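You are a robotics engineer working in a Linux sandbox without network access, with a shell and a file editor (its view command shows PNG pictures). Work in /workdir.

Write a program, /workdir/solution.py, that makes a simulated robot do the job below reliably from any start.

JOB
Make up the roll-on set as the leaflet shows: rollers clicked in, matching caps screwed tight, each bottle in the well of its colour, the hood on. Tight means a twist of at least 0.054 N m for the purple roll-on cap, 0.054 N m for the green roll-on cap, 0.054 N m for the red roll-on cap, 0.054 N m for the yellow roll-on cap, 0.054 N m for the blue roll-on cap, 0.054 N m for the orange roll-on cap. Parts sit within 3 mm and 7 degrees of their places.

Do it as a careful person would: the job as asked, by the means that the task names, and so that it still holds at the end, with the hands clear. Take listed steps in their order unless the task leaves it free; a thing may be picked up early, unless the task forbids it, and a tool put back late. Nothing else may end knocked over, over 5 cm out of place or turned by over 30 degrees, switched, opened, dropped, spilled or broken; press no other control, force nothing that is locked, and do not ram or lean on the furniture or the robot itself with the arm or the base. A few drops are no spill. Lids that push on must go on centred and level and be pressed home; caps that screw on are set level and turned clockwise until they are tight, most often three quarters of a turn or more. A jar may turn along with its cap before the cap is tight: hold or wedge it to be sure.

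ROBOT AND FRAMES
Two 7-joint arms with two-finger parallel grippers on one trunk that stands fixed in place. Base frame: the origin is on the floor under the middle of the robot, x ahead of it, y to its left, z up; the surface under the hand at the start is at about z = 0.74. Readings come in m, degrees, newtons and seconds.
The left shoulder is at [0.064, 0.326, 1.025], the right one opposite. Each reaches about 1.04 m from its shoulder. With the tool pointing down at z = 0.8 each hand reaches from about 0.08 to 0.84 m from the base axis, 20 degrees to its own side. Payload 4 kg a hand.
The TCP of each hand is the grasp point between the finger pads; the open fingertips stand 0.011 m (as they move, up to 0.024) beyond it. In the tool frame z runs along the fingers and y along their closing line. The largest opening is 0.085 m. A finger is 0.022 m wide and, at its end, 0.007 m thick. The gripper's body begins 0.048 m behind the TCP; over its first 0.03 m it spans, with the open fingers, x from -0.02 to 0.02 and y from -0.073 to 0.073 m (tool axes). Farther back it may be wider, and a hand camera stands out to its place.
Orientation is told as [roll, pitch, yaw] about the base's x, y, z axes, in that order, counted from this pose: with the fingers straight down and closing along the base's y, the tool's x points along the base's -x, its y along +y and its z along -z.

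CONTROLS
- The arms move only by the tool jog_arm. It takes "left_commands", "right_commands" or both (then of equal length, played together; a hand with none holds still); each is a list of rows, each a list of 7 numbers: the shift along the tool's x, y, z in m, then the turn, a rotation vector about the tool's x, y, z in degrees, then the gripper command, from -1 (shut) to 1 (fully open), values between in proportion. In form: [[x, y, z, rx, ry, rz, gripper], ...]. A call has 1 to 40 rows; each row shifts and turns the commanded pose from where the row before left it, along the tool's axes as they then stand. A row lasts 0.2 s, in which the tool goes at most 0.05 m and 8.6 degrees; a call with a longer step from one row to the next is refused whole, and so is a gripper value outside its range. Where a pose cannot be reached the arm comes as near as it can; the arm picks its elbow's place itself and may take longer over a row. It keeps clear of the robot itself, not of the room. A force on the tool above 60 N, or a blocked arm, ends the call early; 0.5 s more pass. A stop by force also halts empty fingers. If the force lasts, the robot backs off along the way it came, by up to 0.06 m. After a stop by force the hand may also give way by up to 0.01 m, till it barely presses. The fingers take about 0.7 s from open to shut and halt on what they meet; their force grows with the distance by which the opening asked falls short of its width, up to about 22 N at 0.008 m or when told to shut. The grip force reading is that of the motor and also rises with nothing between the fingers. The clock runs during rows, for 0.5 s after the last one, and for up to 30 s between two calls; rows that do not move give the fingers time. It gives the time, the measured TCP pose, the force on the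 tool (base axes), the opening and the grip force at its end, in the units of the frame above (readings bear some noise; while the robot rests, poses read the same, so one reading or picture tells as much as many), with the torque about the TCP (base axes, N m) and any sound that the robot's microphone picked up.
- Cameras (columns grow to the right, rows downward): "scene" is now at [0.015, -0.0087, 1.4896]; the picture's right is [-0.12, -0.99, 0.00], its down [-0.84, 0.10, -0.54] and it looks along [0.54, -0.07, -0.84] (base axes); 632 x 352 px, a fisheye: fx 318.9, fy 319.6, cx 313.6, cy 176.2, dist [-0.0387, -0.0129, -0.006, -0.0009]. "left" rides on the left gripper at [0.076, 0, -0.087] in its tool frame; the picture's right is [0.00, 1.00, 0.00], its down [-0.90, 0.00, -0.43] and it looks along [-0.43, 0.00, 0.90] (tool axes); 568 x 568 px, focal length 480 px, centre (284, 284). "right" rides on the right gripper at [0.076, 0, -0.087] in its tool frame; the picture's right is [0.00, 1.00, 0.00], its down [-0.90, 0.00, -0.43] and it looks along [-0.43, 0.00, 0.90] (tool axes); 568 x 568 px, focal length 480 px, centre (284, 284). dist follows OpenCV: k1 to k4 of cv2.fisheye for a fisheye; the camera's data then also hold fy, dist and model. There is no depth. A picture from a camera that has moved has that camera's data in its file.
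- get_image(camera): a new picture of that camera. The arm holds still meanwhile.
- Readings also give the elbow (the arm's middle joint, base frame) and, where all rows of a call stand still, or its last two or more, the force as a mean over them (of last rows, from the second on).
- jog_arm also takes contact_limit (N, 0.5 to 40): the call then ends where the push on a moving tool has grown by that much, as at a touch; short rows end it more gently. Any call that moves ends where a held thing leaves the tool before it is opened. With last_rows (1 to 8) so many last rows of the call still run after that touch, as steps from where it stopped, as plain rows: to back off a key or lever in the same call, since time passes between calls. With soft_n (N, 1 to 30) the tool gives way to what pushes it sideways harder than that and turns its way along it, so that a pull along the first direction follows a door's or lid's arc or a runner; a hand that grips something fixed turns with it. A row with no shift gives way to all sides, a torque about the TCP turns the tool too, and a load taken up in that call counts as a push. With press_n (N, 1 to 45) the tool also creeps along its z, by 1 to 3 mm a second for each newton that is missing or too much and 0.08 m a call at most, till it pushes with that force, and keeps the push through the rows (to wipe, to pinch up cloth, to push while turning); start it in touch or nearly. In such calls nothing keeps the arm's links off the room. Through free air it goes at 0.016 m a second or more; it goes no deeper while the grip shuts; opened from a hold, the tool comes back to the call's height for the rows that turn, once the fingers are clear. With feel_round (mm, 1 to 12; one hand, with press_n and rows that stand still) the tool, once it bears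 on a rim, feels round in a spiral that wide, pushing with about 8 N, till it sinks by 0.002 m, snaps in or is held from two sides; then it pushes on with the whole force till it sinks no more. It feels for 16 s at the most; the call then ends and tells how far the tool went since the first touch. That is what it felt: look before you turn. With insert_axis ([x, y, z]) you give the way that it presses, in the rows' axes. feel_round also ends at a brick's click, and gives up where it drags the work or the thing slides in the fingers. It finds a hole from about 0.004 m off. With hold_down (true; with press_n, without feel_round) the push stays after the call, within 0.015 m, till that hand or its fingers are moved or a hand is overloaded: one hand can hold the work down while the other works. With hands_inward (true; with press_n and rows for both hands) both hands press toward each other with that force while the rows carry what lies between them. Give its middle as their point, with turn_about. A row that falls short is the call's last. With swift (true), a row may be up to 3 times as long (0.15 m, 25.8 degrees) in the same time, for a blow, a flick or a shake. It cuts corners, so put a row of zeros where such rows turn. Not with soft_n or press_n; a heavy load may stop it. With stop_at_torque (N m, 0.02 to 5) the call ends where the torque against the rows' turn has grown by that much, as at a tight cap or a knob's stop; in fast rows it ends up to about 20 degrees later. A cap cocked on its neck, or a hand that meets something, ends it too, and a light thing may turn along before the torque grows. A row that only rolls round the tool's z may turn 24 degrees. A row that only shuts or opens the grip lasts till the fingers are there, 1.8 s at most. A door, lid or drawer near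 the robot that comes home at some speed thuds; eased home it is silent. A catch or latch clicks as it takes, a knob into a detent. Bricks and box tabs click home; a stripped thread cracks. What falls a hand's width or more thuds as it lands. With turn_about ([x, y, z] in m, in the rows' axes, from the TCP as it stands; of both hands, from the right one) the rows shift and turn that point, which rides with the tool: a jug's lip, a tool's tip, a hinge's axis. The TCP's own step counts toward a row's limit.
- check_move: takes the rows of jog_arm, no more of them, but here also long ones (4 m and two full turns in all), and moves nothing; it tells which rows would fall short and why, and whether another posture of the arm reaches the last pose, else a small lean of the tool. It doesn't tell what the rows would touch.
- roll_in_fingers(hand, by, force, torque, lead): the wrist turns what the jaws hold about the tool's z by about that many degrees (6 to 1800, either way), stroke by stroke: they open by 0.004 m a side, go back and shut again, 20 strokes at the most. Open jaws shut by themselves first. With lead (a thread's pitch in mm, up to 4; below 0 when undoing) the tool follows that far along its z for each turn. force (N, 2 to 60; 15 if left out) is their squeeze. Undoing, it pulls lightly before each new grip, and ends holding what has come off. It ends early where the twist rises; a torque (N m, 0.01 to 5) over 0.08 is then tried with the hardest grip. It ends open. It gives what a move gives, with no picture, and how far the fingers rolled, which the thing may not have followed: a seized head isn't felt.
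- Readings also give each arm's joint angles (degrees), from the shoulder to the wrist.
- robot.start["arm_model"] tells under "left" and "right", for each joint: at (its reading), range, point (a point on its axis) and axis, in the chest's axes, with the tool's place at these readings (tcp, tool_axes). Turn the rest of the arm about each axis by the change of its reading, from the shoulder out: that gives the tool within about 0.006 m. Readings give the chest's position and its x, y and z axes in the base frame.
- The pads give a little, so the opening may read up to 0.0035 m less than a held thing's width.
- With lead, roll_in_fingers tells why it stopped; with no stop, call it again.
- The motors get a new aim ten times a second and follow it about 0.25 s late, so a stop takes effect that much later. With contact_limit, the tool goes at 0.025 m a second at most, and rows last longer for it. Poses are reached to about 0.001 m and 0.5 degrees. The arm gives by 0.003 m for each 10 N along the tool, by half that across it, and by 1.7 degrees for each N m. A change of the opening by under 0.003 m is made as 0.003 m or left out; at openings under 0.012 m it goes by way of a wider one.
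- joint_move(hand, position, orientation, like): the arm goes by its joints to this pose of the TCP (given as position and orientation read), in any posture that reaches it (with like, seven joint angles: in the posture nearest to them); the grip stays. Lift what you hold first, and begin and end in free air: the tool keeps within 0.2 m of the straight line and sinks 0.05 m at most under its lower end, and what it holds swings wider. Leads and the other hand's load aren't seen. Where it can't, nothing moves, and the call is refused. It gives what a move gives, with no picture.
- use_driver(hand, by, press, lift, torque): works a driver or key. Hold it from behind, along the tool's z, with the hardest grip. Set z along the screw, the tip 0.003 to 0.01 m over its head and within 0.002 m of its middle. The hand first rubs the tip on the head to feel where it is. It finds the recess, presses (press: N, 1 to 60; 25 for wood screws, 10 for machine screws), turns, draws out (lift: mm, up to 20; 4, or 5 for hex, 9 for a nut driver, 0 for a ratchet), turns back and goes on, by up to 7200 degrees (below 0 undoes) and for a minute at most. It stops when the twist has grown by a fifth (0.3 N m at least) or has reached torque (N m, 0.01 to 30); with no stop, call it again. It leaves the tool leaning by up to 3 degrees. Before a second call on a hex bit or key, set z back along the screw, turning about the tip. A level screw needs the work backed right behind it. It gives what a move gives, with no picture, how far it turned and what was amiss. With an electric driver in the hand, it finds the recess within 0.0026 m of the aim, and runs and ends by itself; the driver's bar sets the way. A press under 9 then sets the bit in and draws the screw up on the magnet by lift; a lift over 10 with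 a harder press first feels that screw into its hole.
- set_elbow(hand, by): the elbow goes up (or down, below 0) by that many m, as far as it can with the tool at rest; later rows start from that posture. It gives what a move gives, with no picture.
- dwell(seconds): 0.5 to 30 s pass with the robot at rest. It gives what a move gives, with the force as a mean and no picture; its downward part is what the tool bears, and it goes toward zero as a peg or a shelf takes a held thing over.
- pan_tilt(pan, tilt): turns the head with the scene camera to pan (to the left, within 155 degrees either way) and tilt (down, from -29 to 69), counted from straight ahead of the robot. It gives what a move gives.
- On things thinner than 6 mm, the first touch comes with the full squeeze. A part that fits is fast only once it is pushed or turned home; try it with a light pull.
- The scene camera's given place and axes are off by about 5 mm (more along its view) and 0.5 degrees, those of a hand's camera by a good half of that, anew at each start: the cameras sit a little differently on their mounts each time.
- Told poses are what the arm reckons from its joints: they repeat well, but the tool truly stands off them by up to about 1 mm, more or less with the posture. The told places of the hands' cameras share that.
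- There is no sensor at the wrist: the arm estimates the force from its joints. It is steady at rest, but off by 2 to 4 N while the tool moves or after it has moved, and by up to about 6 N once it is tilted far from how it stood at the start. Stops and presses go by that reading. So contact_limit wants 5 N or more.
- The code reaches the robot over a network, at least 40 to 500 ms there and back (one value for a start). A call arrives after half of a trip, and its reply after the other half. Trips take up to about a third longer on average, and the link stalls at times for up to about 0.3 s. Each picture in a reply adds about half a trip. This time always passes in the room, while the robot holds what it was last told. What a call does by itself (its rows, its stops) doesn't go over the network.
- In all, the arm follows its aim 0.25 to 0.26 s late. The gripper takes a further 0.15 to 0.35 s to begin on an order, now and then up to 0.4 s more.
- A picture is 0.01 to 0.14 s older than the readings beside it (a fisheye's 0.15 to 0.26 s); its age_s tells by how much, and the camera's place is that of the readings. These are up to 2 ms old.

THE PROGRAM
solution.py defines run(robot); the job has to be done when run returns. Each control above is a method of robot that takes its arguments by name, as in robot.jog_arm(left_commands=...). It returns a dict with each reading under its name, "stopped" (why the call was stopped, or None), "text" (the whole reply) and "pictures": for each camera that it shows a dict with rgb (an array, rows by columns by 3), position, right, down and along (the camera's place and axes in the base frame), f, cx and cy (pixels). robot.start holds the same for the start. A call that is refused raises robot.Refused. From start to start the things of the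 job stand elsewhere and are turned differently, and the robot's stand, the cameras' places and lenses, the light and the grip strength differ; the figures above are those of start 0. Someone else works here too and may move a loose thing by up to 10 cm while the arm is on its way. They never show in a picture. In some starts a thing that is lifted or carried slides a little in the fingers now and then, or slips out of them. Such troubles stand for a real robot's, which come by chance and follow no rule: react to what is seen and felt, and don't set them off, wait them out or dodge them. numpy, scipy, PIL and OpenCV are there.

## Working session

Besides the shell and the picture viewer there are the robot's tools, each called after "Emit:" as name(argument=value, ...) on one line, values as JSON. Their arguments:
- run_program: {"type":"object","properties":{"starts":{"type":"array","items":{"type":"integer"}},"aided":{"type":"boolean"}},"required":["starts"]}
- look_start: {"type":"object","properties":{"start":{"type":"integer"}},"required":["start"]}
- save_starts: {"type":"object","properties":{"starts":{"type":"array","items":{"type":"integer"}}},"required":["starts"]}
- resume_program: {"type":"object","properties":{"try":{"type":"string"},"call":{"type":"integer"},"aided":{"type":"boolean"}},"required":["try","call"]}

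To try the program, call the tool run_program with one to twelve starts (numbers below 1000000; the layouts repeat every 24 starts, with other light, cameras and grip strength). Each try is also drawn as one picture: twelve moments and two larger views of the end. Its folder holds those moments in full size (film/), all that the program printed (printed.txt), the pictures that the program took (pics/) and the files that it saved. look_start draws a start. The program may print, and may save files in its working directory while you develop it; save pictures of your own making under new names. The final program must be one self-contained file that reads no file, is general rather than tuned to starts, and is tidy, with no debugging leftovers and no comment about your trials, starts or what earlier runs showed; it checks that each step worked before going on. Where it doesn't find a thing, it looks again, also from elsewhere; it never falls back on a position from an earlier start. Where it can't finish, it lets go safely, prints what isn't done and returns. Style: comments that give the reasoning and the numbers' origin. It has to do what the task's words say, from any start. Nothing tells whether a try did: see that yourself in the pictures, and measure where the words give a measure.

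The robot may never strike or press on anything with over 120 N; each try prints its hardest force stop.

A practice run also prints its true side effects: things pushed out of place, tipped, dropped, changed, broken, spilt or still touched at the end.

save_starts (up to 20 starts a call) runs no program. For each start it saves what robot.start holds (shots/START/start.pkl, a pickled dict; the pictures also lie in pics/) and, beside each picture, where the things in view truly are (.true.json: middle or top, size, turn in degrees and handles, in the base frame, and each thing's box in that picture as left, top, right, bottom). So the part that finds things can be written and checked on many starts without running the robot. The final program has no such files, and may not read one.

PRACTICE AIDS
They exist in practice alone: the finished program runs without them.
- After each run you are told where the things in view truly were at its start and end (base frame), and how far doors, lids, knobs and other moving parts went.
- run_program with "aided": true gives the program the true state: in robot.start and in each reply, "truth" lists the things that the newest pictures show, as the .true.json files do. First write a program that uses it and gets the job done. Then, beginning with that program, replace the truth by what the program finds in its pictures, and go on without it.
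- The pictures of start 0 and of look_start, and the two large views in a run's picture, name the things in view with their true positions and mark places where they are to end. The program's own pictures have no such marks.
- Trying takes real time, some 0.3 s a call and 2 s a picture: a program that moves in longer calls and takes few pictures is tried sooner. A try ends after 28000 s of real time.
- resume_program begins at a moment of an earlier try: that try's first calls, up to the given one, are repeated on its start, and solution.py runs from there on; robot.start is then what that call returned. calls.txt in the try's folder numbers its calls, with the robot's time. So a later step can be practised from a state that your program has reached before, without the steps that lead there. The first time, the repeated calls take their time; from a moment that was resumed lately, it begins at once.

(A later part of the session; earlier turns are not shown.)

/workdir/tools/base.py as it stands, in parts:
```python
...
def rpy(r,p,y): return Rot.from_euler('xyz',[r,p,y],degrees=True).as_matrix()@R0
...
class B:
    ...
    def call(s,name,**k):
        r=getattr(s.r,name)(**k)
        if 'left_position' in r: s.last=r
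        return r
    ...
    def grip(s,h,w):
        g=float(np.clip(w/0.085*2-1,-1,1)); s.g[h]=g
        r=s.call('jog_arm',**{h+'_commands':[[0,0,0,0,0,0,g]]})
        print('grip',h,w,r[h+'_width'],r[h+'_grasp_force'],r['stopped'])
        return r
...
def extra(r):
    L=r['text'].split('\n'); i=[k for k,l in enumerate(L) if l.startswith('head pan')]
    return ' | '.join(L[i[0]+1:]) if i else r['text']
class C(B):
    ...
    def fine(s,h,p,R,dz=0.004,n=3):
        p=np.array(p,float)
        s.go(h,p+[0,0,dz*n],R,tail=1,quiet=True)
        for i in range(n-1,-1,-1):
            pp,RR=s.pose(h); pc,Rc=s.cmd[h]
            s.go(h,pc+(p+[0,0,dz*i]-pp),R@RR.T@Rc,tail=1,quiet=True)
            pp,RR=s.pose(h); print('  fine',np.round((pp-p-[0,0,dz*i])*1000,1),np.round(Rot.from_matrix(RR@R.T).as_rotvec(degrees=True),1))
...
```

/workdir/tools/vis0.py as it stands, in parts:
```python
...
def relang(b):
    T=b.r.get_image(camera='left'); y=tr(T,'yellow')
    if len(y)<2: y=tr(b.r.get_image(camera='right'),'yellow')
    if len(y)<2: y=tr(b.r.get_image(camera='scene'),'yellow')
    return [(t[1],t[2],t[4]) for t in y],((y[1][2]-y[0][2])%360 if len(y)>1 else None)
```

Emit:
resume_program(try="008_start0", call=209, aided=true)

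```text
start 0: the program ran to its end; ended at 386 s after 23 calls; force stops 0; side effects: ro cap yellow is still touched; picture: runs/009_start0/film.png
truly, at the start (base frame, m): dark wooden plinth middle [0.635, 0.033, 0.747], turned -80.0 degrees; bamboo well block middle [0.381, -0.014, 0.755], turned 92.0 degrees; purple lavender roll-on bottle middle [0.491, 0.045, 0.771], turned -160.0 degrees; green tea tree roll-on bottle middle [0.746, 0.183, 0.771], turned 131.0 degrees; red rosehip roll-on bottle middle [0.657, 0.281, 0.771], turned -136.0 degrees; yellow chamomile roll-on bottle middle [0.559, -0.008, 0.771], turned -81.0 degrees; blue juniper roll-on bottle middle [0.515, 0.149, 0.771], turned 110.0 degrees; orange neroli roll-on bottle middle [0.714, 0.243, 0.771], turned 38.0 degrees; clear display hood middle [0.748, 0.01, 0.794], turned -94.0 degrees; white roller insert middle [0.764, -0.155, 0.747], turned 47.0 degrees; white roller insert middle [0.674, -0.119, 0.746], turned -174.0 degrees; white roller insert middle [0.609, -0.114, 0.746], turned 29.0 degrees; white roller insert middle [0.39, -0.17, 0.746], turned 80.0 degrees; white roller insert middle [0.784, -0.239, 0.746], turned 87.0 degrees; white roller insert middle [0.493, 0.091, 0.747], turned -102.0 degrees; purple roll-on cap middle [0.457, -0.225, 0.75], turned 156.0 degrees
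truly, at the end (base frame, m): dark wooden plinth middle [0.641, 0.038, 0.747], turned -82.0 degrees; bamboo well block middle [0.642, 0.038, 0.762], turned -82.0 degrees; purple lavender roll-on bottle middle [0.491, 0.045, 0.771], turned -160.0 degrees; green tea tree roll-on bottle middle [0.746, 0.183, 0.771], turned 131.0 degrees; red rosehip roll-on bottle middle [0.657, 0.281, 0.771], turned -136.0 degrees; yellow chamomile roll-on bottle middle [0.645, 0.022, 0.787], turned -164.0 degrees; blue juniper roll-on bottle middle [0.515, 0.149, 0.771], turned 110.0 degrees; orange neroli roll-on bottle middle [0.714, 0.243, 0.771], turned 38.0 degrees; clear display hood middle [0.748, 0.01, 0.794], turned -94.0 degrees; white roller insert middle [0.609, -0.114, 0.746], turned 29.0 degrees; white roller insert middle [0.493, 0.091, 0.747], turned -102.0 degrees; purple roll-on cap middle [0.457, -0.225, 0.75], turned 156.0 degrees; green roll-on cap middle [0.627, 0.221, 0.75], turned -141.0 degrees; red roll-on cap middle [0.497, 0.312, 0.75], turned -44.0 degrees; yellow roll-on cap middle [0.645, 0.022, 0.822], turned -174.0 degrees; blue roll-on cap middle [0.365, -0.278, 0.75], turned -46.0 degrees
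grip right 0.03 0.03 0.0 None
go err [-0.3  0.4 -0.3] [0. 0. 0.] right [0.6412, 0.0204, 0.8427] [0.3, 0.0, -80.0] F [0.7, -2.0, 2.6] M [0.27, 0.13, 0.1] w 0.03 0.0 t 352.8 
grip right 0 0.0195 22.1 None
turn 5 [0.6418, 0.0197, 0.8423] [0.2, 0.1, -99.9] F [0.9, -2.2, 4.0] M [0.34, 0.11, -0.11]  ([([0.642, 0.02, 0.788], -154.0, {}), ([0.642, 0.02, 0.823], 6.0, {})], 160.0)
turn 5 [0.6418, 0.0197, 0.8422] [0.1, 0.3, -120.0] F [1.1, -1.5, 3.7] M [0.22, -0.08, -0.1]  ([([0.642, 0.02, 0.788], -154.0, {}), ([0.642, 0.02, 0.823], -14.0, {})], 140.0)
turn 5 [0.6417, 0.0198, 0.8421] [0.1, 0.4, -139.7] F [1.4, -1.7, 4.3] M [0.23, 0.12, 0.06]  ([([0.642, 0.02, 0.788], -155.0, {}), ([0.642, 0.02, 0.823], -34.0, {})], 121.0)
turn 5 [0.6419, 0.0205, 0.842] [0.2, 0.2, -159.9] F [-0.7, -0.8, 4.3] M [0.21, 0.09, -0.06]  ([([0.642, 0.02, 0.788], -156.0, {}), ([0.642, 0.02, 0.823], -54.0, {})], 102.0)
turn 10 [0.642, 0.0205, 0.8417] [-0.2, 0.5, -179.9] F [-0.3, -3.4, 10.5] M [0.29, 0.27, -0.03]  ([([0.643, 0.021, 0.788], -157.0, {}), ([0.642, 0.021, 0.823], -74.0, {})], 83.0)
turn 10 [0.6423, 0.0206, 0.8416] [-0.4, 0.3, 160.0] F [0.4, -1.5, 9.4] M [0.22, 0.03, 0.03]  ([([0.643, 0.021, 0.788], -158.0, {}), ([0.643, 0.021, 0.822], -94.0, {})], 64.0)
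turn 15 [0.6432, 0.0209, 0.8415] [-0.3, 0.1, 140.1] F [0.6, -1.8, 14.4] M [0.12, 0.5, 0.06]  ([([0.643, 0.021, 0.788], -158.0, {}), ([0.643, 0.021, 0.822], -114.0, {})], 44.0)
turn 20 [0.6441, 0.0213, 0.8409] [-0.4, 0.0, 120.1] F [-1.0, -2.8, 19.7] M [-0.14, 0.26, -0.11]  ([([0.644, 0.021, 0.788], -159.0, {}), ([0.644, 0.021, 0.822], -134.0, {})], 25.0)
turn 25 [0.6441, 0.0214, 0.839] [-0.7, -0.3, 100.1] F [-2.8, -4.1, 24.3] M [0.18, 0.3, 0.18]  ([([0.644, 0.022, 0.787], -160.0, {}), ([0.644, 0.022, 0.822], -155.0, {})], 5.0)
turn 30 [0.6441, 0.0222, 0.8308] [-0.9, -0.9, 80.0] F [-2.8, -2.8, 26.1] M [0.29, 0.37, 0.18]  ([([0.645, 0.022, 0.787], -164.0, {}), ([0.645, 0.022, 0.822], -174.0, {})], 350.0)
```

```bash
cd /workdir; ls; ls tools runs; cat tools/base.py; cat tools/vis0.py
```

```text
pics
runs
shots
solution.py
start0
tools
runs:
002_start1
003_start0
004_start0
005_start0
006_start0
007_start0
008_start0
009_start0

tools:
base.py
cal1.py
kin.py
meas.py
mont.py
p1.py
p2.py
p3.py
p4.py
p5.py
p6.py
vis0.py
import numpy as np, cv2, math, pickle
from scipy.spatial.transform import Rotation as Rot
R0=np.diag([-1.,1,-1])
def rpy(r,p,y): return Rot.from_euler('xyz',[r,p,y],degrees=True).as_matrix()@R0
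def torpy(R): return Rot.from_matrix(R@R0.T).as_euler('xyz',degrees=True)
class B:
    def __init__(s,robot):
        s.r=robot; s.last=robot.start; s.g={'left':1.,'right':1.}; s.n=0
    def pose(s,h): return np.array(s.last[h+'_position']),rpy(*s.last[h+'_orientation'])
    def call(s,name,**k):
        r=getattr(s.r,name)(**k)
        if 'left_position' in r: s.last=r
        return r
    def rows(s,h,p,R,g=None,step=0.04,ang=7.5):
        p0,Rs=s.pose(h); p=np.array(p,float)
        if g is None: g=s.g[h]
        s.g[h]=g
        rv=Rot.from_matrix(Rs.T@R).as_rotvec()
        n=max(1,int(np.ceil(max(np.linalg.norm(p-p0)/step,np.degrees(np.linalg.norm(rv))/ang))))
        out=[]
        for i in range(n):
            Ri=Rs@Rot.from_rotvec(rv*i/n).as_matrix()
            out.append([*map(float,Ri.T@(p-p0)/n),*map(float,np.degrees(rv/n)),float(g)])
        return out
    def move(s,h,p,R=None,g=None,step=0.04,ang=7.5,**k):
        if R is None: R=s.pose(h)[1]
        rows=s.rows(h,p,R,g,step,ang)
        for i in range(0,len(rows),40):
            r=s.call('jog_arm',**{h+'_commands':rows[i:i+40]},**k)
            if r['stopped']: break
        pp,RR=s.pose(h)
        print('move',h,np.round(p,4),'err mm',np.round((pp-p)*1000,1),'ang',round(np.degrees(Rot.from_matrix(RR.T@R).magnitude()),2),'F',r[h+'_wrist_force'],'w',r[h+'_width'],r['stopped'],list(r.get('pictures',{})),'t',r['t'])
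        return r
    def grip(s,h,w):
        g=float(np.clip(w/0.085*2-1,-1,1)); s.g[h]=g
        r=s.call('jog_arm',**{h+'_commands':[[0,0,0,0,0,0,g]]})
        print('grip',h,w,r[h+'_width'],r[h+'_grasp_force'],r['stopped'])
        return r
    def pic(s,c,name=None):
        r=s.r.get_image(camera=c); p=r['pictures'][c]
        if name:
            cv2.imwrite(name+'.png',p['rgb'][:,:,::-1]); pickle.dump((p,{k:v for k,v in (r if 'left_position' in r else s.last).items() if k!='pictures'},r.get('truth')),open(name+'.pkl','wb'))
        return p
def Rz(d): return Rot.from_euler('z',d,degrees=True).as_matrix()
def Ry(d): return Rot.from_euler('y',d,degrees=True).as_matrix()
def Rx(d): return Rot.from_euler('x',d,degrees=True).as_matrix()
def extra(r):
    L=r['text'].split('\n'); i=[k for k,l in enumerate(L) if l.startswith('head pan')]
    return ' | '.join(L[i[0]+1:]) if i else r['text']
class C(B):
    def __init__(s,robot):
        B.__init__(s,robot); s.cmd={h:s.pose(h) for h in ('left','right')}
        s.g={h:(float(np.clip(s.last[h+'_width']/0.085*2-1,-1,1)) if s.last[h+'_grasp_force']<5 else -1.) for h in ('left','right')}
    def show(s,h,tag,r):
        print(tag,h,r[h+'_position'],r[h+'_orientation'],'F',r[h+'_wrist_force'],'M',r[h+'_moment'],'w',r[h+'_width'],r[h+'_grasp_force'],'t',r['t'],extra(r))
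    def go(s,h,p,R=None,step=0.04,ang=7.5,tail=0,quiet=False,**k):
        p0,Rs=s.cmd[h]; p=np.array(p,float)
        if R is None: R=Rs
        rv=Rot.from_matrix(Rs.T@R).as_rotvec()
        n=max(1,int(np.ceil(max(np.linalg.norm(p-p0)/step,np.degrees(np.linalg.norm(rv))/ang))))
        rows=[[*map(float,(Rs@Rot.from_rotvec(rv*i/n).as_matrix()).T@(p-p0)/n),*map(float,np.degrees(rv/n)),s.g[h]] for i in range(n)]+[[0,0,0,0,0,0,s.g[h]]]*tail
        for i in range(0,len(rows),40):
            r=s.call('jog_arm',**{h+'_commands':rows[i:i+40]},**k)
            if r['stopped']: break
        s.cmd[h]=(p,R); pp,RR=s.pose(h)
        if r['stopped'] or np.linalg.norm(pp-p)>0.004: s.cmd[h]=(pp,RR)
        if not quiet: s.show(h,'go err %s %s'%(np.round((pp-p)*1000,1),np.round(Rot.from_matrix(RR@R.T).as_rotvec(degrees=True),1)),r)
        return r
    def fine(s,h,p,R,dz=0.004,n=3):
        p=np.array(p,float)
        s.go(h,p+[0,0,dz*n],R,tail=1,quiet=True)
        for i in range(n-1,-1,-1):
            pp,RR=s.pose(h); pc,Rc=s.cmd[h]
            s.go(h,pc+(p+[0,0,dz*i]-pp),R@RR.T@Rc,tail=1,quiet=True)
            pp,RR=s.pose(h); print('  fine',np.round((pp-p-[0,0,dz*i])*1000,1),np.round(Rot.from_matrix(RR@R.T).as_rotvec(degrees=True),1))
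    def rel(s,h,d,**k): return s.go(h,s.cmd[h][0]+d,**k)
    def still(s,h,n,**k):
        r=s.call('jog_arm',**{h+'_commands':[[0,0,0,0,0,0,s.g[h]]]*n},**k); s.cmd[h]=s.pose(h); s.show(h,'still',r); return r
    def jm(s,h,p,R,like=None):
        r=s.call('joint_move',hand=h,position=[float(x) for x in p],orientation=[float(x) for x in torpy(R)],**({'like':like} if like else {}))
        s.cmd[h]=(np.array(p,float),R); s.show(h,'jm',r); print('   q',r[h+'_joint angles']); return r
from scipy.optimize import least_squares
from scipy.ndimage import gaussian_filter1d
MOUNT=np.array([[0,-0.9026,-0.4305],[1,0,0],[0,-0.4305,0.9026]]); MP=np.array([0.076,0,-0.087])
class V:
    def __init__(s,rgb,t,R,cal):
        s.rgb=rgb; s.pos=t+R@(MP+np.array(cal[:3])/1000); s.C=R@Rot.from_rotvec(cal[3:],degrees=True).as_matrix()@MOUNT
        s.L=np.log(cv2.GaussianBlur(rgb.astype(np.float32),(0,0),0.8)+6)
    def proj(s,X):
        q=(X-s.pos)@s.C; return q[...,:2]/q[...,2:]*480.4+283.5
    def back(s,uv,z):
        uv=np.atleast_2d(uv); d=np.c_[(uv-283.5)/480.4,np.ones(len(uv))]@s.C.T
        return s.pos+d*((z-s.pos[2])/d[:,2:])
def samp(F,uv):
    sh=uv.shape[:-1]; uv=uv.reshape(-1,sh[-1],2).astype(np.float32)
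    return cv2.remap(F,uv[...,0],uv[...,1],cv2.INTER_LINEAR,borderMode=cv2.BORDER_REPLICATE).reshape(sh)
def lathe(prof,n=32):
    a=np.linspace(0,2*np.pi,n,endpoint=False)
    return np.vstack([np.c_[r*np.cos(a),r*np.sin(a),np.full(n,h)] for h,r in prof])/1000
ROLLER=[lathe([(0,6.65),(8,6.65),(9.5,5.2)]),lathe([(-7,3.6),(-6,4.4),(0,4.4)])]
CAP=[lathe([(-12.5,9.8),(11.8,9.8),(12.5,9.1)])]
def outline(v,parts,R,t,step=2.5):
    hs=[];out=[];nn=[]
    for P in parts:
        uv=v.proj(P@R.T+t).astype(np.float32); i=cv2.convexHull(uv,returnPoints=False,clockwise=False)[:,0]; hs.append((uv[i],P[i]))
    for k,(uv,P) in enumerate(hs):
        uv=np.vstack([uv,uv[:1]]);P=np.vstack([P,P[:1]]); d=np.diff(uv,axis=0); l=np.linalg.norm(d,axis=1)+1e-9; c=np.r_[0,np.cumsum(l)]
        u=np.arange(0,c[-1],step); j=np.searchsorted(c,u,'right')-1; w=((u-c[j])/l[j])[:,None]
        Q=P[j]*(1-w)+P[j+1]*w; q=uv[j]*(1-w)+uv[j+1]*w; n=np.c_[d[j,1],-d[j,0]]/l[j,None]
        keep=np.ones(len(q),bool)
        for m,(o,_) in enumerate(hs):
            if m!=k: keep&=np.array([cv2.pointPolygonTest(o,(float(a),float(b)),True)<-1 for a,b in q+n])
        out.append(Q[keep]);nn.append(n[keep])
    return np.vstack(out),np.vstack(nn)
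def lying(x,z):
    a=x[2]; ax=np.array([np.cos(a),np.sin(a),0]); return np.c_[[0,0,-1.],np.cross(ax,[0,0,-1.]),ax],np.array([x[0],x[1],z])
def fit(v,F,parts,pose,x,ranges=(8,5,3,2)):
    x=np.array(x,float)
    for rg in ranges:
        P,n=outline(v,parts,*pose(x)); R,t=pose(x); uv=v.proj(P@R.T+t)
        o=np.arange(-rg-2,rg+2.01,0.25); pr=samp(F,uv[:,None]+n[:,None]*o[None,:,None])
        g=-gaussian_filter1d(pr,3,axis=1,order=1)[:,8:-8]*4; j=g.argmax(1); w=np.sqrt(np.clip(g.max(1)/np.median(g.max(1)),0,1)); tg=uv+n*o[8:-8][j][:,None]
        def res(x):
            R,t=pose(x); return ((v.proj(P@R.T+t)-tg)*n).sum(1)*w
        s=least_squares(res,x,loss='soft_l1',f_scale=0.5,x_scale='jac'); x=s.x
    P,n=outline(v,parts,*pose(x)); R,t=pose(x); uv=v.proj(P@R.T+t)
    return x,float(np.mean(samp(F,uv-2*n)-samp(F,uv+2*n))),uv
def find_lying(v,F,parts,z,near,rad=0.07):
    from scipy import ndimage
    yy,xx=np.mgrid[:568,:568]; X=v.back(np.c_[xx.ravel(),yy.ravel()],z).reshape(568,568,3)
    G=cv2.GaussianBlur(F,(0,0),6)*(np.linalg.norm(X[...,:2]-near[:2],axis=2)<rad)*(cv2.erode(v.rgb.max(2),np.ones((9,9)))>30)
    i=np.unravel_index(G.argmax(),G.shape); lab,_=ndimage.label(cv2.GaussianBlur(F,(0,0),1.5)>G.max()*0.5); c=X[lab==lab[i]].mean(0)
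    fits=[fit(v,F,parts,lambda x:lying(x,z),[c[0],c[1],a]) for a in np.radians(np.arange(0,360,30))]
    return max(fits,key=lambda f:f[1])
def Fwhite(v):
    F=v.L[...,2]-v.L[...,0]; return F-np.median(F[:350])
def Fyellow(v):
    F=v.L[...,1]-v.L[...,2]; return F-np.median(F[:350])
CAL0=[1.599,1.885,-0.721,-0.091,-0.08,-0.211]
def mkview(rgb,r,h,cal=CAL0): return V(rgb,np.array(r[h+'_position']),rpy(*r[h+'_orientation']),cal)
def look(b,h,name=None):
    b.call('dwell',seconds=0.5); p=b.pic(h,name); return mkview(p['rgb'],b.last,h)
def level(phi,el=0):
    return Rz(phi)@Ry(el)@np.array([[0,0,1.],[0,-1,0],[1,0,0]])
def tr(r,*names):
    T=r.get('truth') or []
    if isinstance(T,dict): T=T['things']
    return [(t['name'][:22],t['centre'],t['yaw'],t['tilt'],{k:v for k,v in t.items() if k not in('name','centre','yaw','tilt','size','box','foot_top_z')}) for t in T if any(n in t['name'] for n in names)]
def relang(b):
    T=b.r.get_image(camera='left'); y=tr(T,'yellow')
    if len(y)<2: y=tr(b.r.get_image(camera='right'),'yellow')
    if len(y)<2: y=tr(b.r.get_image(camera='scene'),'yellow')
    return [(t[1],t[2],t[4]) for t in y],((y[1][2]-y[0][2])%360 if len(y)>1 else None)
```

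```bash
cd /workdir; cat tools/p6.py; echo ------; cat tools/p5.py; echo -----; cat tools/kin.py; echo ----; cat tools/cal1.py; echo; cat runs/009_start0/printed.txt | tail -30
```

```text
def run(robot):
    b=C(robot); h='right'
    def st(tag,r):
        print(tag,r[h+'_position'],r[h+'_orientation'],'F',r[h+'_wrist_force'],'M',r[h+'_moment'],extra(r),relang(b))
    b.grip(h,0.03); b.go(h,[0.6415,0.02,0.843]); b.grip(h,0)
    for pn in (5,5,5,5,10,10,15,20,25,30):
        r=b.call('jog_arm',right_commands=[[0,0,0,0,0,0,-1]]*5+[[0,0,0,0,0,5,-1]]*4,press_n=pn); st('turn %d'%pn,r)
------
def run(robot):
    b=C(robot); h='right'; print(robot.start['text'][-100:], list(robot.start.keys()))
    b.rel(h,[0,0,0.018],step=0.002); b.grip(h,0.026); b.rel(h,[0,0,0.06]); look(b,h,'s0')
    b.rel(h,[0,0,0.06])
    b.jm(h,[0.497,-0.06,0.93],rpy(0,0,-53.6),like=[20,40,-20,80,20,60,90]); b.grip(h,0.085)
    b.go(h,[0.497,-0.043,0.85])
    v=look(b,h,'s1'); x,sc,_=find_lying(v,Fyellow(v),CAP,0.75,np.array([0.497,-0.043]),0.02); print(x,sc)
    a=np.array([np.cos(x[2]),np.sin(x[2]),0]); a*=np.sign(a[1]); R=rpy(0,0,np.degrees(np.arctan2(a[1],a[0]))-180)
    b.grip(h,0.032)
    b.fine(h,np.array([x[0],x[1],0.7665])+a*0.0015,R); b.grip(h,0); look(b,h,'s2')
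    t,Rt=b.pose(h); off=Rt.T@(np.array([x[0],x[1],0.7498])-a*0.0125-t); off[1]=0; print('off',off)
    b.rel(h,[0,0,0.18])
    w=np.array([0.6405,0.0172,0.831]); R=level(25)
    b.jm(h,w-R@off+[0,0,0.08],R)
    b.fine(h,w-R@off+[0,0,0.003],R); look(b,h,'s3'); b.pic('left','s3l')
    b.rel(h,[0,0,-0.03],step=0.002,contact_limit=6); look(b,h,'s4'); b.pic('left','s4l')
    b.grip(h,0.032); b.rel(h,[0,0,0.05]); look(b,h,'s5'); b.pic('left','s5l')
    b.rel(h,[0,0,0.06])
    b.go('left',[0.62,0.22,0.88],level(-85,40))
    b.jm(h,[0.6405,0.0172,0.93],rpy(0,0,-80),like=[20,40,-20,80,20,60,90])
    b.fine(h,[0.6405,0.0172,0.846],rpy(0,0,-80)); look(b,h,'s6');b.grip(h,0); b.pic('left','s6l')
    b.call('dwell',seconds=0.5)
-----
import numpy as np
from scipy.spatial.transform import Rotation as Rot
def rodr(a,t):
    K=np.array([[0,-a[2],a[1]],[a[2],0,-a[0]],[-a[1],a[0],0]])
    return np.eye(3)+np.sin(t)*K+(1-np.cos(t))*K@K
class Kin:
    def __init__(s,st,h):
        m=st['arm_model'][h]; c=np.array(st['chest position']); A=np.array(st['chest axes']).T
        s.q0=np.radians(m['at']); s.P=np.array(m['point'])@A.T+c; s.A=np.array(m['axis'])@A.T
        s.A/=np.linalg.norm(s.A,axis=1)[:,None]
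        s.tcp=A@np.array(m['tcp'])+c; s.R=A@np.array(m['tool_axes']).T; s.rng=np.radians(m['range'])
    def fk(s,q):
        R=np.eye(3);t=np.zeros(3);P=[];A=[]
        for i in range(7):
            P.append(R@s.P[i]+t);A.append(R@s.A[i])
            Ri=rodr(s.A[i],q[i]-s.q0[i]); t=t+R@(s.P[i]-Ri@s.P[i]); R=R@Ri
        return R@s.tcp+t,R@s.R,np.array(P),np.array(A)
----
import pickle,sys,numpy as np,glob,cv2
sys.path.insert(0,'tools')
from base import *
from scipy.optimize import least_squares
from scipy.ndimage import map_coordinates, gaussian_filter
np.set_printoptions(precision=3,suppress=True,linewidth=170)
def cam(p): return np.array(p['position']),np.array([p['right'],p['down'],p['along']]).T
def proj(c,C,X,f=480.4,k=0,cc=(283.5,283.5)):
    q=(X-c)@C; x=q[...,:2]/q[...,2:]; return x*(1+k*(x**2).sum(-1,keepdims=True))*f+cc
def back(c,C,uv,z):
    d=np.c_[(np.atleast_2d(uv)-283.5)/480.4,np.ones(len(np.atleast_2d(uv)))]@C.T
    return c+d*((z-c[2])/d[:,2:])
def hole(g,c,C,X):
    X=X.copy()
    a=np.linspace(0,2*np.pi,36,endpoint=False); U=np.c_[np.cos(a),np.sin(a),0*a]
    o=np.mgrid[-12:12.1:0.25,-12:12.1:0.25].reshape(2,-1).T/1000
    uv=proj(c,C,X+np.c_[o,0*o[:,0]]); v=map_coordinates(g,uv[:,::-1].T,order=1,mode='nearest').reshape(97,97)
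    v=gaussian_filter(v,12); X[:2]+=o[np.argmin(v)]
    for it in range(3):
        rr=np.arange(2.5,7.5,0.05)/1000
        P=X+U[:,None]*rr[None,:,None]; uv=proj(c,C,P)
        v=map_coordinates(g,[uv[...,1],uv[...,0]],order=1,mode='nearest')
        d=gaussian_filter(v,(0,4),order=(0,1)); r=rr[np.argmax(d,1)]
        s=least_squares(lambda x:(r-x[2]-U[:,:2]@x[:2])*1000,[0,0,0.005],loss='soft_l1',f_scale=0.1)
        X[:2]+=s.x[:2]
    return proj(c,C,X),s.x[2],np.median(abs(s.fun))
if __name__=='__main__':
  H0=np.array([[x,y,0.753] for x in (0.603,0.645) for y in (-0.253,-0.215,-0.177)])
  D=[]
  for f in sorted(glob.glob('runs/004_start0/c*.pkl'))[:14]:
    p,r,_=pickle.load(open(f,'rb')); c,C=cam(p)
    R=rpy(*r['right_orientation']); t=np.array(r['right_position'])
    g=np.log(p['rgb'].astype(float).mean(2)+10)
    o=[hole(g,c,C,X) for X in H0]
    D.append((c,C,t,R,np.array([x[0] for x in o])))
    print(f[-7:],np.array([x[1] for x in o])*1000,np.array([x[2] for x in o]))
  M=np.array([[0,-0.9026,-0.4305],[1,0,0],[0,-0.4305,0.9026]]);m=np.array([0.076,0,-0.087])
  for model in 'AB':
   for intr in (0,1):
    def res(x):
        out=[]
        H=H0+np.c_[x[6:18].reshape(6,2),np.full(6,x[18])]/1000
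        for c,C,t,R,uv in D:
            if model=='B': c=t+R@m; C=R@M
            Rt=C@M.T
            out.append(proj(c+Rt@x[:3]/1000,Rt@Rot.from_rotvec(np.radians(x[3:6])).as_matrix()@M,H,480.4+x[19]*intr,x[20]*intr,283.5+x[21:23]*intr)-uv)
        return np.array(out).ravel()
    s=least_squares(res,np.zeros(23)); print(model,intr,'rms',np.sqrt(np.mean(s.fun**2)),s.x[:6],s.x[18:]); print(s.fun.reshape(-1,6,2).mean(1).T)
    print((H0[:,:2]*1000+s.x[6:18].reshape(6,2)).T)

grip right 0.03 0.03 0.0 None
go err [-0.3  0.4 -0.3] [0. 0. 0.] right [0.6412, 0.0204, 0.8427] [0.3, 0.0, -80.0] F [0.7, -2.0, 2.6] M [0.27, 0.13, 0.1] w 0.03 0.0 t 352.8 
grip right 0 0.0195 22.1 None
turn 5 [0.6418, 0.0197, 0.8423] [0.2, 0.1, -99.9] F [0.9, -2.2, 4.0] M [0.34, 0.11, -0.11]  ([([0.642, 0.02, 0.788], -154.0, {}), ([0.642, 0.02, 0.823], 6.0, {})], 160.0)
turn 5 [0.6418, 0.0197, 0.8422] [0.1, 0.3, -120.0] F [1.1, -1.5, 3.7] M [0.22, -0.08, -0.1]  ([([0.642, 0.02, 0.788], -154.0, {}), ([0.642, 0.02, 0.823], -14.0, {})], 140.0)
turn 5 [0.6417, 0.0198, 0.8421] [0.1, 0.4, -139.7] F [1.4, -1.7, 4.3] M [0.23, 0.12, 0.06]  ([([0.642, 0.02, 0.788], -155.0, {}), ([0.642, 0.02, 0.823], -34.0, {})], 121.0)
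turn 5 [0.6419, 0.0205, 0.842] [0.2, 0.2, -159.9] F [-0.7, -0.8, 4.3] M [0.21, 0.09, -0.06]  ([([0.642, 0.02, 0.788], -156.0, {}), ([0.642, 0.02, 0.823], -54.0, {})], 102.0)
turn 10 [0.642, 0.0205, 0.8417] [-0.2, 0.5, -179.9] F [-0.3, -3.4, 10.5] M [0.29, 0.27, -0.03]  ([([0.643, 0.021, 0.788], -157.0, {}), ([0.642, 0.021, 0.823], -74.0, {})], 83.0)
turn 10 [0.6423, 0.0206, 0.8416] [-0.4, 0.3, 160.0] F [0.4, -1.5, 9.4] M [0.22, 0.03, 0.03]  ([([0.643, 0.021, 0.788], -158.0, {}), ([0.643, 0.021, 0.822], -94.0, {})], 64.0)
turn 15 [0.6432, 0.0209, 0.8415] [-0.3, 0.1, 140.1] F [0.6, -1.8, 14.4] M [0.12, 0.5, 0.06]  ([([0.643, 0.021, 0.788], -158.0, {}), ([0.643, 0.021, 0.822], -114.0, {})], 44.0)
turn 20 [0.6441, 0.0213, 0.8409] [-0.4, 0.0, 120.1] F [-1.0, -2.8, 19.7] M [-0.14, 0.26, -0.11]  ([([0.644, 0.021, 0.788], -159.0, {}), ([0.644, 0.021, 0.822], -134.0, {})], 25.0)
turn 25 [0.6441, 0.0214, 0.839] [-0.7, -0.3, 100.1] F [-2.8, -4.1, 24.3] M [0.18, 0.3, 0.18]  ([([0.644, 0.022, 0.787], -160.0, {}), ([0.644, 0.022, 0.822], -155.0, {})], 5.0)
turn 30 [0.6441, 0.0222, 0.8308] [-0.9, -0.9, 80.0] F [-2.8, -2.8, 26.1] M [0.29, 0.37, 0.18]  ([([0.645, 0.022, 0.787], -164.0, {}), ([0.645, 0.022, 0.822], -174.0, {})], 350.0)
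```

View /workdir/start0/pics/000_scene.png

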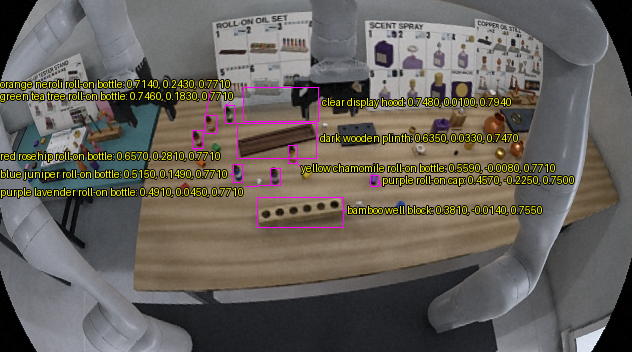

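```bash
cd /workdir; ls runs/009_start0 runs/008_start0 runs/007_start0 runs/007_start0/film; cat runs/008_start0/printed.txt | tail -40; tail -30 runs/009_start0/calls.txt; cat runs/007_start0/printed.txt | tail -20
```

```text
runs/007_start0:
calls.txt
film
film.png
pics
printed.txt
s0.pkl
s0.png
s1.pkl
s1.png
s2.pkl
s2.png
s3.pkl
s3.png
s3l.pkl
s3l.png
s4.pkl
s4.png
s4l.pkl
s4l.png
s5.pkl
s5.png
s5l.pkl
s5l.png
s6.pkl
s6.png
s6l.pkl
s6l.png
solution.py

runs/007_start0/film:
00_86s.png
01_94s.png
02_106s.png
03_112s.png
04_128s.png
05_144s.png
06_154s.png
07_180s.png
08_190s.png
09_208s.png
10_240s.png
11_250s.png

runs/008_start0:
calls.txt
film
film.png
pics
printed.txt
solution.py

runs/009_start0:
calls.txt
film
film.png
pics
printed.txt
solution.py
      [([0.645, 0.019, 0.788], -147.0, {}), ([0.647, 0.018, 0.826], -70.0, {})]
grip right 0.03 0.03 0.0 None
back [0.648, 0.0184, 0.8443] [0.7, -1.0, -24.5] F [1.2, -1.2, 0.1] M [0.29, 0.12, 0.01] 0.03 
      [([0.643, 0.019, 0.788], -147.0, {}), ([0.643, 0.019, 0.825], -70.0, {})]
go err [ 0.2  0.2 -0.6] [ 0.4 -0.3 -0.4] right [0.6407, 0.0174, 0.8444] [0.4, 0.3, -80.4] F [0.5, -1.3, -0.3] M [0.28, -0.01, 0.12] w 0.03 0.1 t 299.6 
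grip right 0 0.0195 22.0 None
turn 390 [0.6425, 0.0186, 0.8436] [0.4, 0.7, -110.3] F [0.4, -2.8, 19.9] M [0.36, 0.47, 0.13] 0.0195 
      [([0.643, 0.02, 0.788], -148.0, {})]
turn 420 [0.6429, 0.0188, 0.8434] [0.2, 0.9, -140.0] F [-0.4, -1.9, 20.3] M [0.24, 0.23, 0.14] 0.0195 
      [([0.644, 0.02, 0.788], -149.0, {})]
turn 450 [0.6434, 0.0193, 0.8429] [-0.2, 0.8, -170.3] F [-0.9, -3.2, 20.8] M [0.27, 0.13, 0.01] 0.0195 
      [([0.645, 0.02, 0.788], -150.0, {})]
turn 480 [0.6433, 0.0193, 0.8434] [-0.5, 0.7, 178.5] F [-0.6, -1.4, 2.0] M [0.31, -0.07, 0.1] 0.0195 stopped in row 4 (right hand): the torque grew by the amount asked; the commanded pose is now the measured one
      [([0.644, 0.02, 0.788], -148.0, {})]
turn 510 [0.6453, 0.0198, 0.8428] [-0.7, 0.6, 148.4] F [-2.5, -4.7, 19.4] M [0.11, 0.34, -0.06] 0.0195 
      [([0.646, 0.02, 0.788], -149.0, {}), ([0.647, 0.019, 0.824], 161.0, {})]
turn 540 [0.6454, 0.0196, 0.8433] [-0.6, 0.6, 139.7] F [0.0, -1.6, 2.3] M [0.15, 0.25, 0.09] 0.0195 stopped in row 4 (right hand): the torque grew by the amount asked; the commanded pose is now the measured one
      [([0.646, 0.02, 0.788], -147.0, {}), ([0.647, 0.019, 0.824], 152.0, {})]
grip right 0.03 0.03 0.1 None
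back [0.6467, 0.0188, 0.8428] [0.9, -0.5, -40.1] F [0.0, -1.6, 1.6] M [0.21, 0.04, 0.15] 0.03 
      [([0.645, 0.02, 0.788], -147.0, {})]
go err [-0.5  1.   0.2] [ 0.  -0.1  0. ] right [0.64, 0.0182, 0.8452] [0.1, 0.0, -80.0] F [0.2, -1.3, 1.4] M [0.28, 0.02, 0.06] w 0.03 0.0 t 323.7 
grip right 0 0.0195 21.9 None
turn 570 [0.6411, 0.0196, 0.8437] [0.3, 0.4, -109.9] F [-2.5, -2.4, 19.6] M [0.26, 0.0, 0.1] 0.0195 
      [([0.641, 0.02, 0.788], -151.0, {})]
turn 600 [0.6412, 0.0191, 0.8441] [0.2, 0.6, -130.7] F [1.2, -2.5, 1.6] M [0.28, 0.33, 0.1] 0.0195 stopped in row 6 (right hand): the torque grew by the amount asked; the commanded pose is now the measured one
      [([0.642, 0.019, 0.788], -150.0, {}), ([0.642, 0.02, 0.824], 98.0, {})]
turn 630 [0.6418, 0.0197, 0.8441] [0.1, 0.8, -137.3] F [0.0, -3.3, 1.4] M [0.51, -0.05, 0.11] 0.0195 stopped in row 3 (right hand): the torque grew by the amount asked; the commanded pose is now the measured one
      [([0.642, 0.019, 0.788], -149.0, {})]
turn 660 [0.6439, 0.0204, 0.8432] [-0.3, 1.4, -167.3] F [-1.9, -3.3, 19.7] M [-0.17, 0.06, -0.01] 0.0195 
      [([0.643, 0.02, 0.788], -152.0, {})]
turn 690 [0.6436, 0.0204, 0.8437] [-0.2, 1.5, -170.1] F [-0.3, -2.8, 1.8] M [0.23, -0.11, 0.1] 0.0195 stopped in row 3 (right hand): the torque grew by the amount asked; the commanded pose is now the measured one
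      [([0.643, 0.02, 0.788], -149.0, {})]
turn 720 [0.6462, 0.0201, 0.8429] [-0.7, 1.5, 159.6] F [-4.4, -5.8, 19.1] M [0.11, 0.03, 0.15] 0.0199 
      [([0.645, 0.02, 0.788], -151.0, {}), ([0.647, 0.02, 0.823], 27.0, {})]
grip right 0.03 0.03 0.1 None
back [0.6441, 0.0209, 0.828] [0.8, -1.1, -20.4] F [0.4, -1.0, 1.2] M [0.25, 0.02, 0.11] 0.03 
      [([0.643, 0.02, 0.788], -151.0, {}), ([0.643, 0.02, 0.823], 27.0, {})]
go err [ 0.1 -0.4  0. ] [ 0.1 -0.3 -0.2] right [0.6406, 0.0168, 0.845] [0.3, 0.0, -80.2] F [1.0, -1.5, 1.9] M [0.21, 0.25, 0.08] w 0.03 0.0 t 349.0 
grip right 0 0.0195 21.9 None
203 339.2 s jog_arm
204 339.4 s get_image
205 341.9 s jog_arm
206 346.0 s jog_arm
207 346.4 s get_image
208 349.0 s jog_arm
209 350.4 s jog_arm
210 351.8 s jog_arm
211 352.8 s jog_arm
212 354.2 s jog_arm
213 356.9 s jog_arm
214 357.2 s get_image
215 360.0 s jog_arm
216 360.4 s get_image
217 363.2 s jog_arm
218 363.5 s get_image
219 366.3 s jog_arm
220 366.6 s get_image
221 369.4 s jog_arm
222 369.8 s get_image
223 372.6 s jog_arm
224 372.9 s get_image
225 375.7 s jog_arm
226 376.1 s get_image
227 378.9 s jog_arm
228 379.2 s get_image
229 382.0 s jog_arm
230 382.4 s get_image
231 385.2 s jog_arm
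232 385.5 s get_image
off [-0.01379061  0.          0.01687476]
go err [ 0.1 -0.1  0.6] [-0.   0.  -0.2] right [0.4959, -0.0425, 0.9475] [0.1, 0.1, -53.5] F [0.6, -1.3, 0.2] M [0.38, -0.1, 0.2] w 0.0199 22.6 t 198.3 
solution.py:158: UserWarning: Gimbal lock detected. Setting third angle to zero since it is not possible to uniquely determine all angles.
  b.jm(h,w-R@off+[0,0,0.08],R)
jm right [0.6252, 0.0106, 0.9246] [-171.8, 89.8, 33.0] F [2.3, -0.9, 1.1] M [-0.05, -0.12, -0.07] w 0.0199 22.1 t 208.0 
   q [59.9, 64.6, 31.9, 122.9, -17.9, -84.3, -28.2]
  fine [-0.2  0.   0.6] [ 0.   0.  -0.1]
  fine [0.1 0.1 0. ] [0.  0.  0.3]
  fine [-0.1  0.4  0.2] [ 0.   0.  -0.2]
go err [ 0.1  0.1 10.5] [ 0.1 -0.2 -0.1] right [0.6254, 0.0105, 0.8282] [-166.0, 89.8, 38.8] F [4.0, -1.8, 4.5] M [-0.19, 0.34, 0.29] w 0.0199 21.5 t 219.1 stopped in row 14 (right hand): the force on the tool changed by as much as was asked; the commanded pose now lies on the row's line, as far along as the tool got
grip right 0.032 0.032 0.0 None
go err [ 0.1  0.  -0.6] [-0.1  0.2 -0. ] right [0.6255, 0.0105, 0.8776] [-151.4, 90.0, 53.4] F [2.7, -3.2, 1.4] M [-0.18, -0.08, 0.39] w 0.032 0.0 t 224.3 
go err [ 0.  -0.4  0.3] [-0.1  0.2  0. ] right [0.6254, 0.0101, 0.9385] [-119.3, 90.0, 85.5] F [3.5, -3.3, 1.3] M [-0.19, -0.06, 0.46] w 0.032 0.1 t 228.0 
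go err [ 0.5  0.6 -0.1] [-0.1  0.1  0.1] left [0.6205, 0.2206, 0.8799] [0.1, 50.1, 95.2] F [-2.3, 0.4, -0.5] M [0.11, 0.09, 0.05] w 0.085 0.0 t 229.3 
jm right [0.6402, 0.0173, 0.9297] [0.1, -0.3, -80.2] F [-0.1, -0.8, 0.5] M [0.0, -0.02, 0.07] w 0.032 0.1 t 239.7 
   q [35.4, 59.5, 18.9, 31.2, -15.9, 90.7, 74.1]
  fine [1.2 0.6 0.1] [0.2 0.1 0.3]
  fine [-0.4 -0.2  0. ] [ 0.2  0.1 -0.2]
  fine [ 0.  -0.2  0.4] [-0.3 -0.2  0.2]
grip right 0 0.0195 22.1 None
```

```bash
cd /workdir; cat > tools/p7.py <<'E'
def run(robot):
    b=C(robot); h='right'
    def st(tag,r):
        print(tag,r[h+'_position'],r[h+'_orientation'],'F',r[h+'_wrist_force'],'M',r[h+'_moment'],'t',r['t'],extra(r),relang(b))
    st('start',b.last)
    b.grip(h,0.028)
    b.fine(h,[0.6415,0.0195,0.846],rpy(0,0,-120))
    for k in range(5):
        r=b.call('roll_in_fingers',hand=h,by=360,force=15,torque=0.07,lead=2.6); st('roll',r)
        print(r['stopped'],[k for k in r if not k.startswith(('left','right'))])
E
cat tools/base.py tools/vis0.py tools/p7.py > solution.py; sed -n 135,145p runs/007_start0/calls.txt
```

```text
135 246.2 s dwell
136 246.5 s get_image
137 248.3 s jog_arm
138 248.6 s get_image
139 250.1 s dwell
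```

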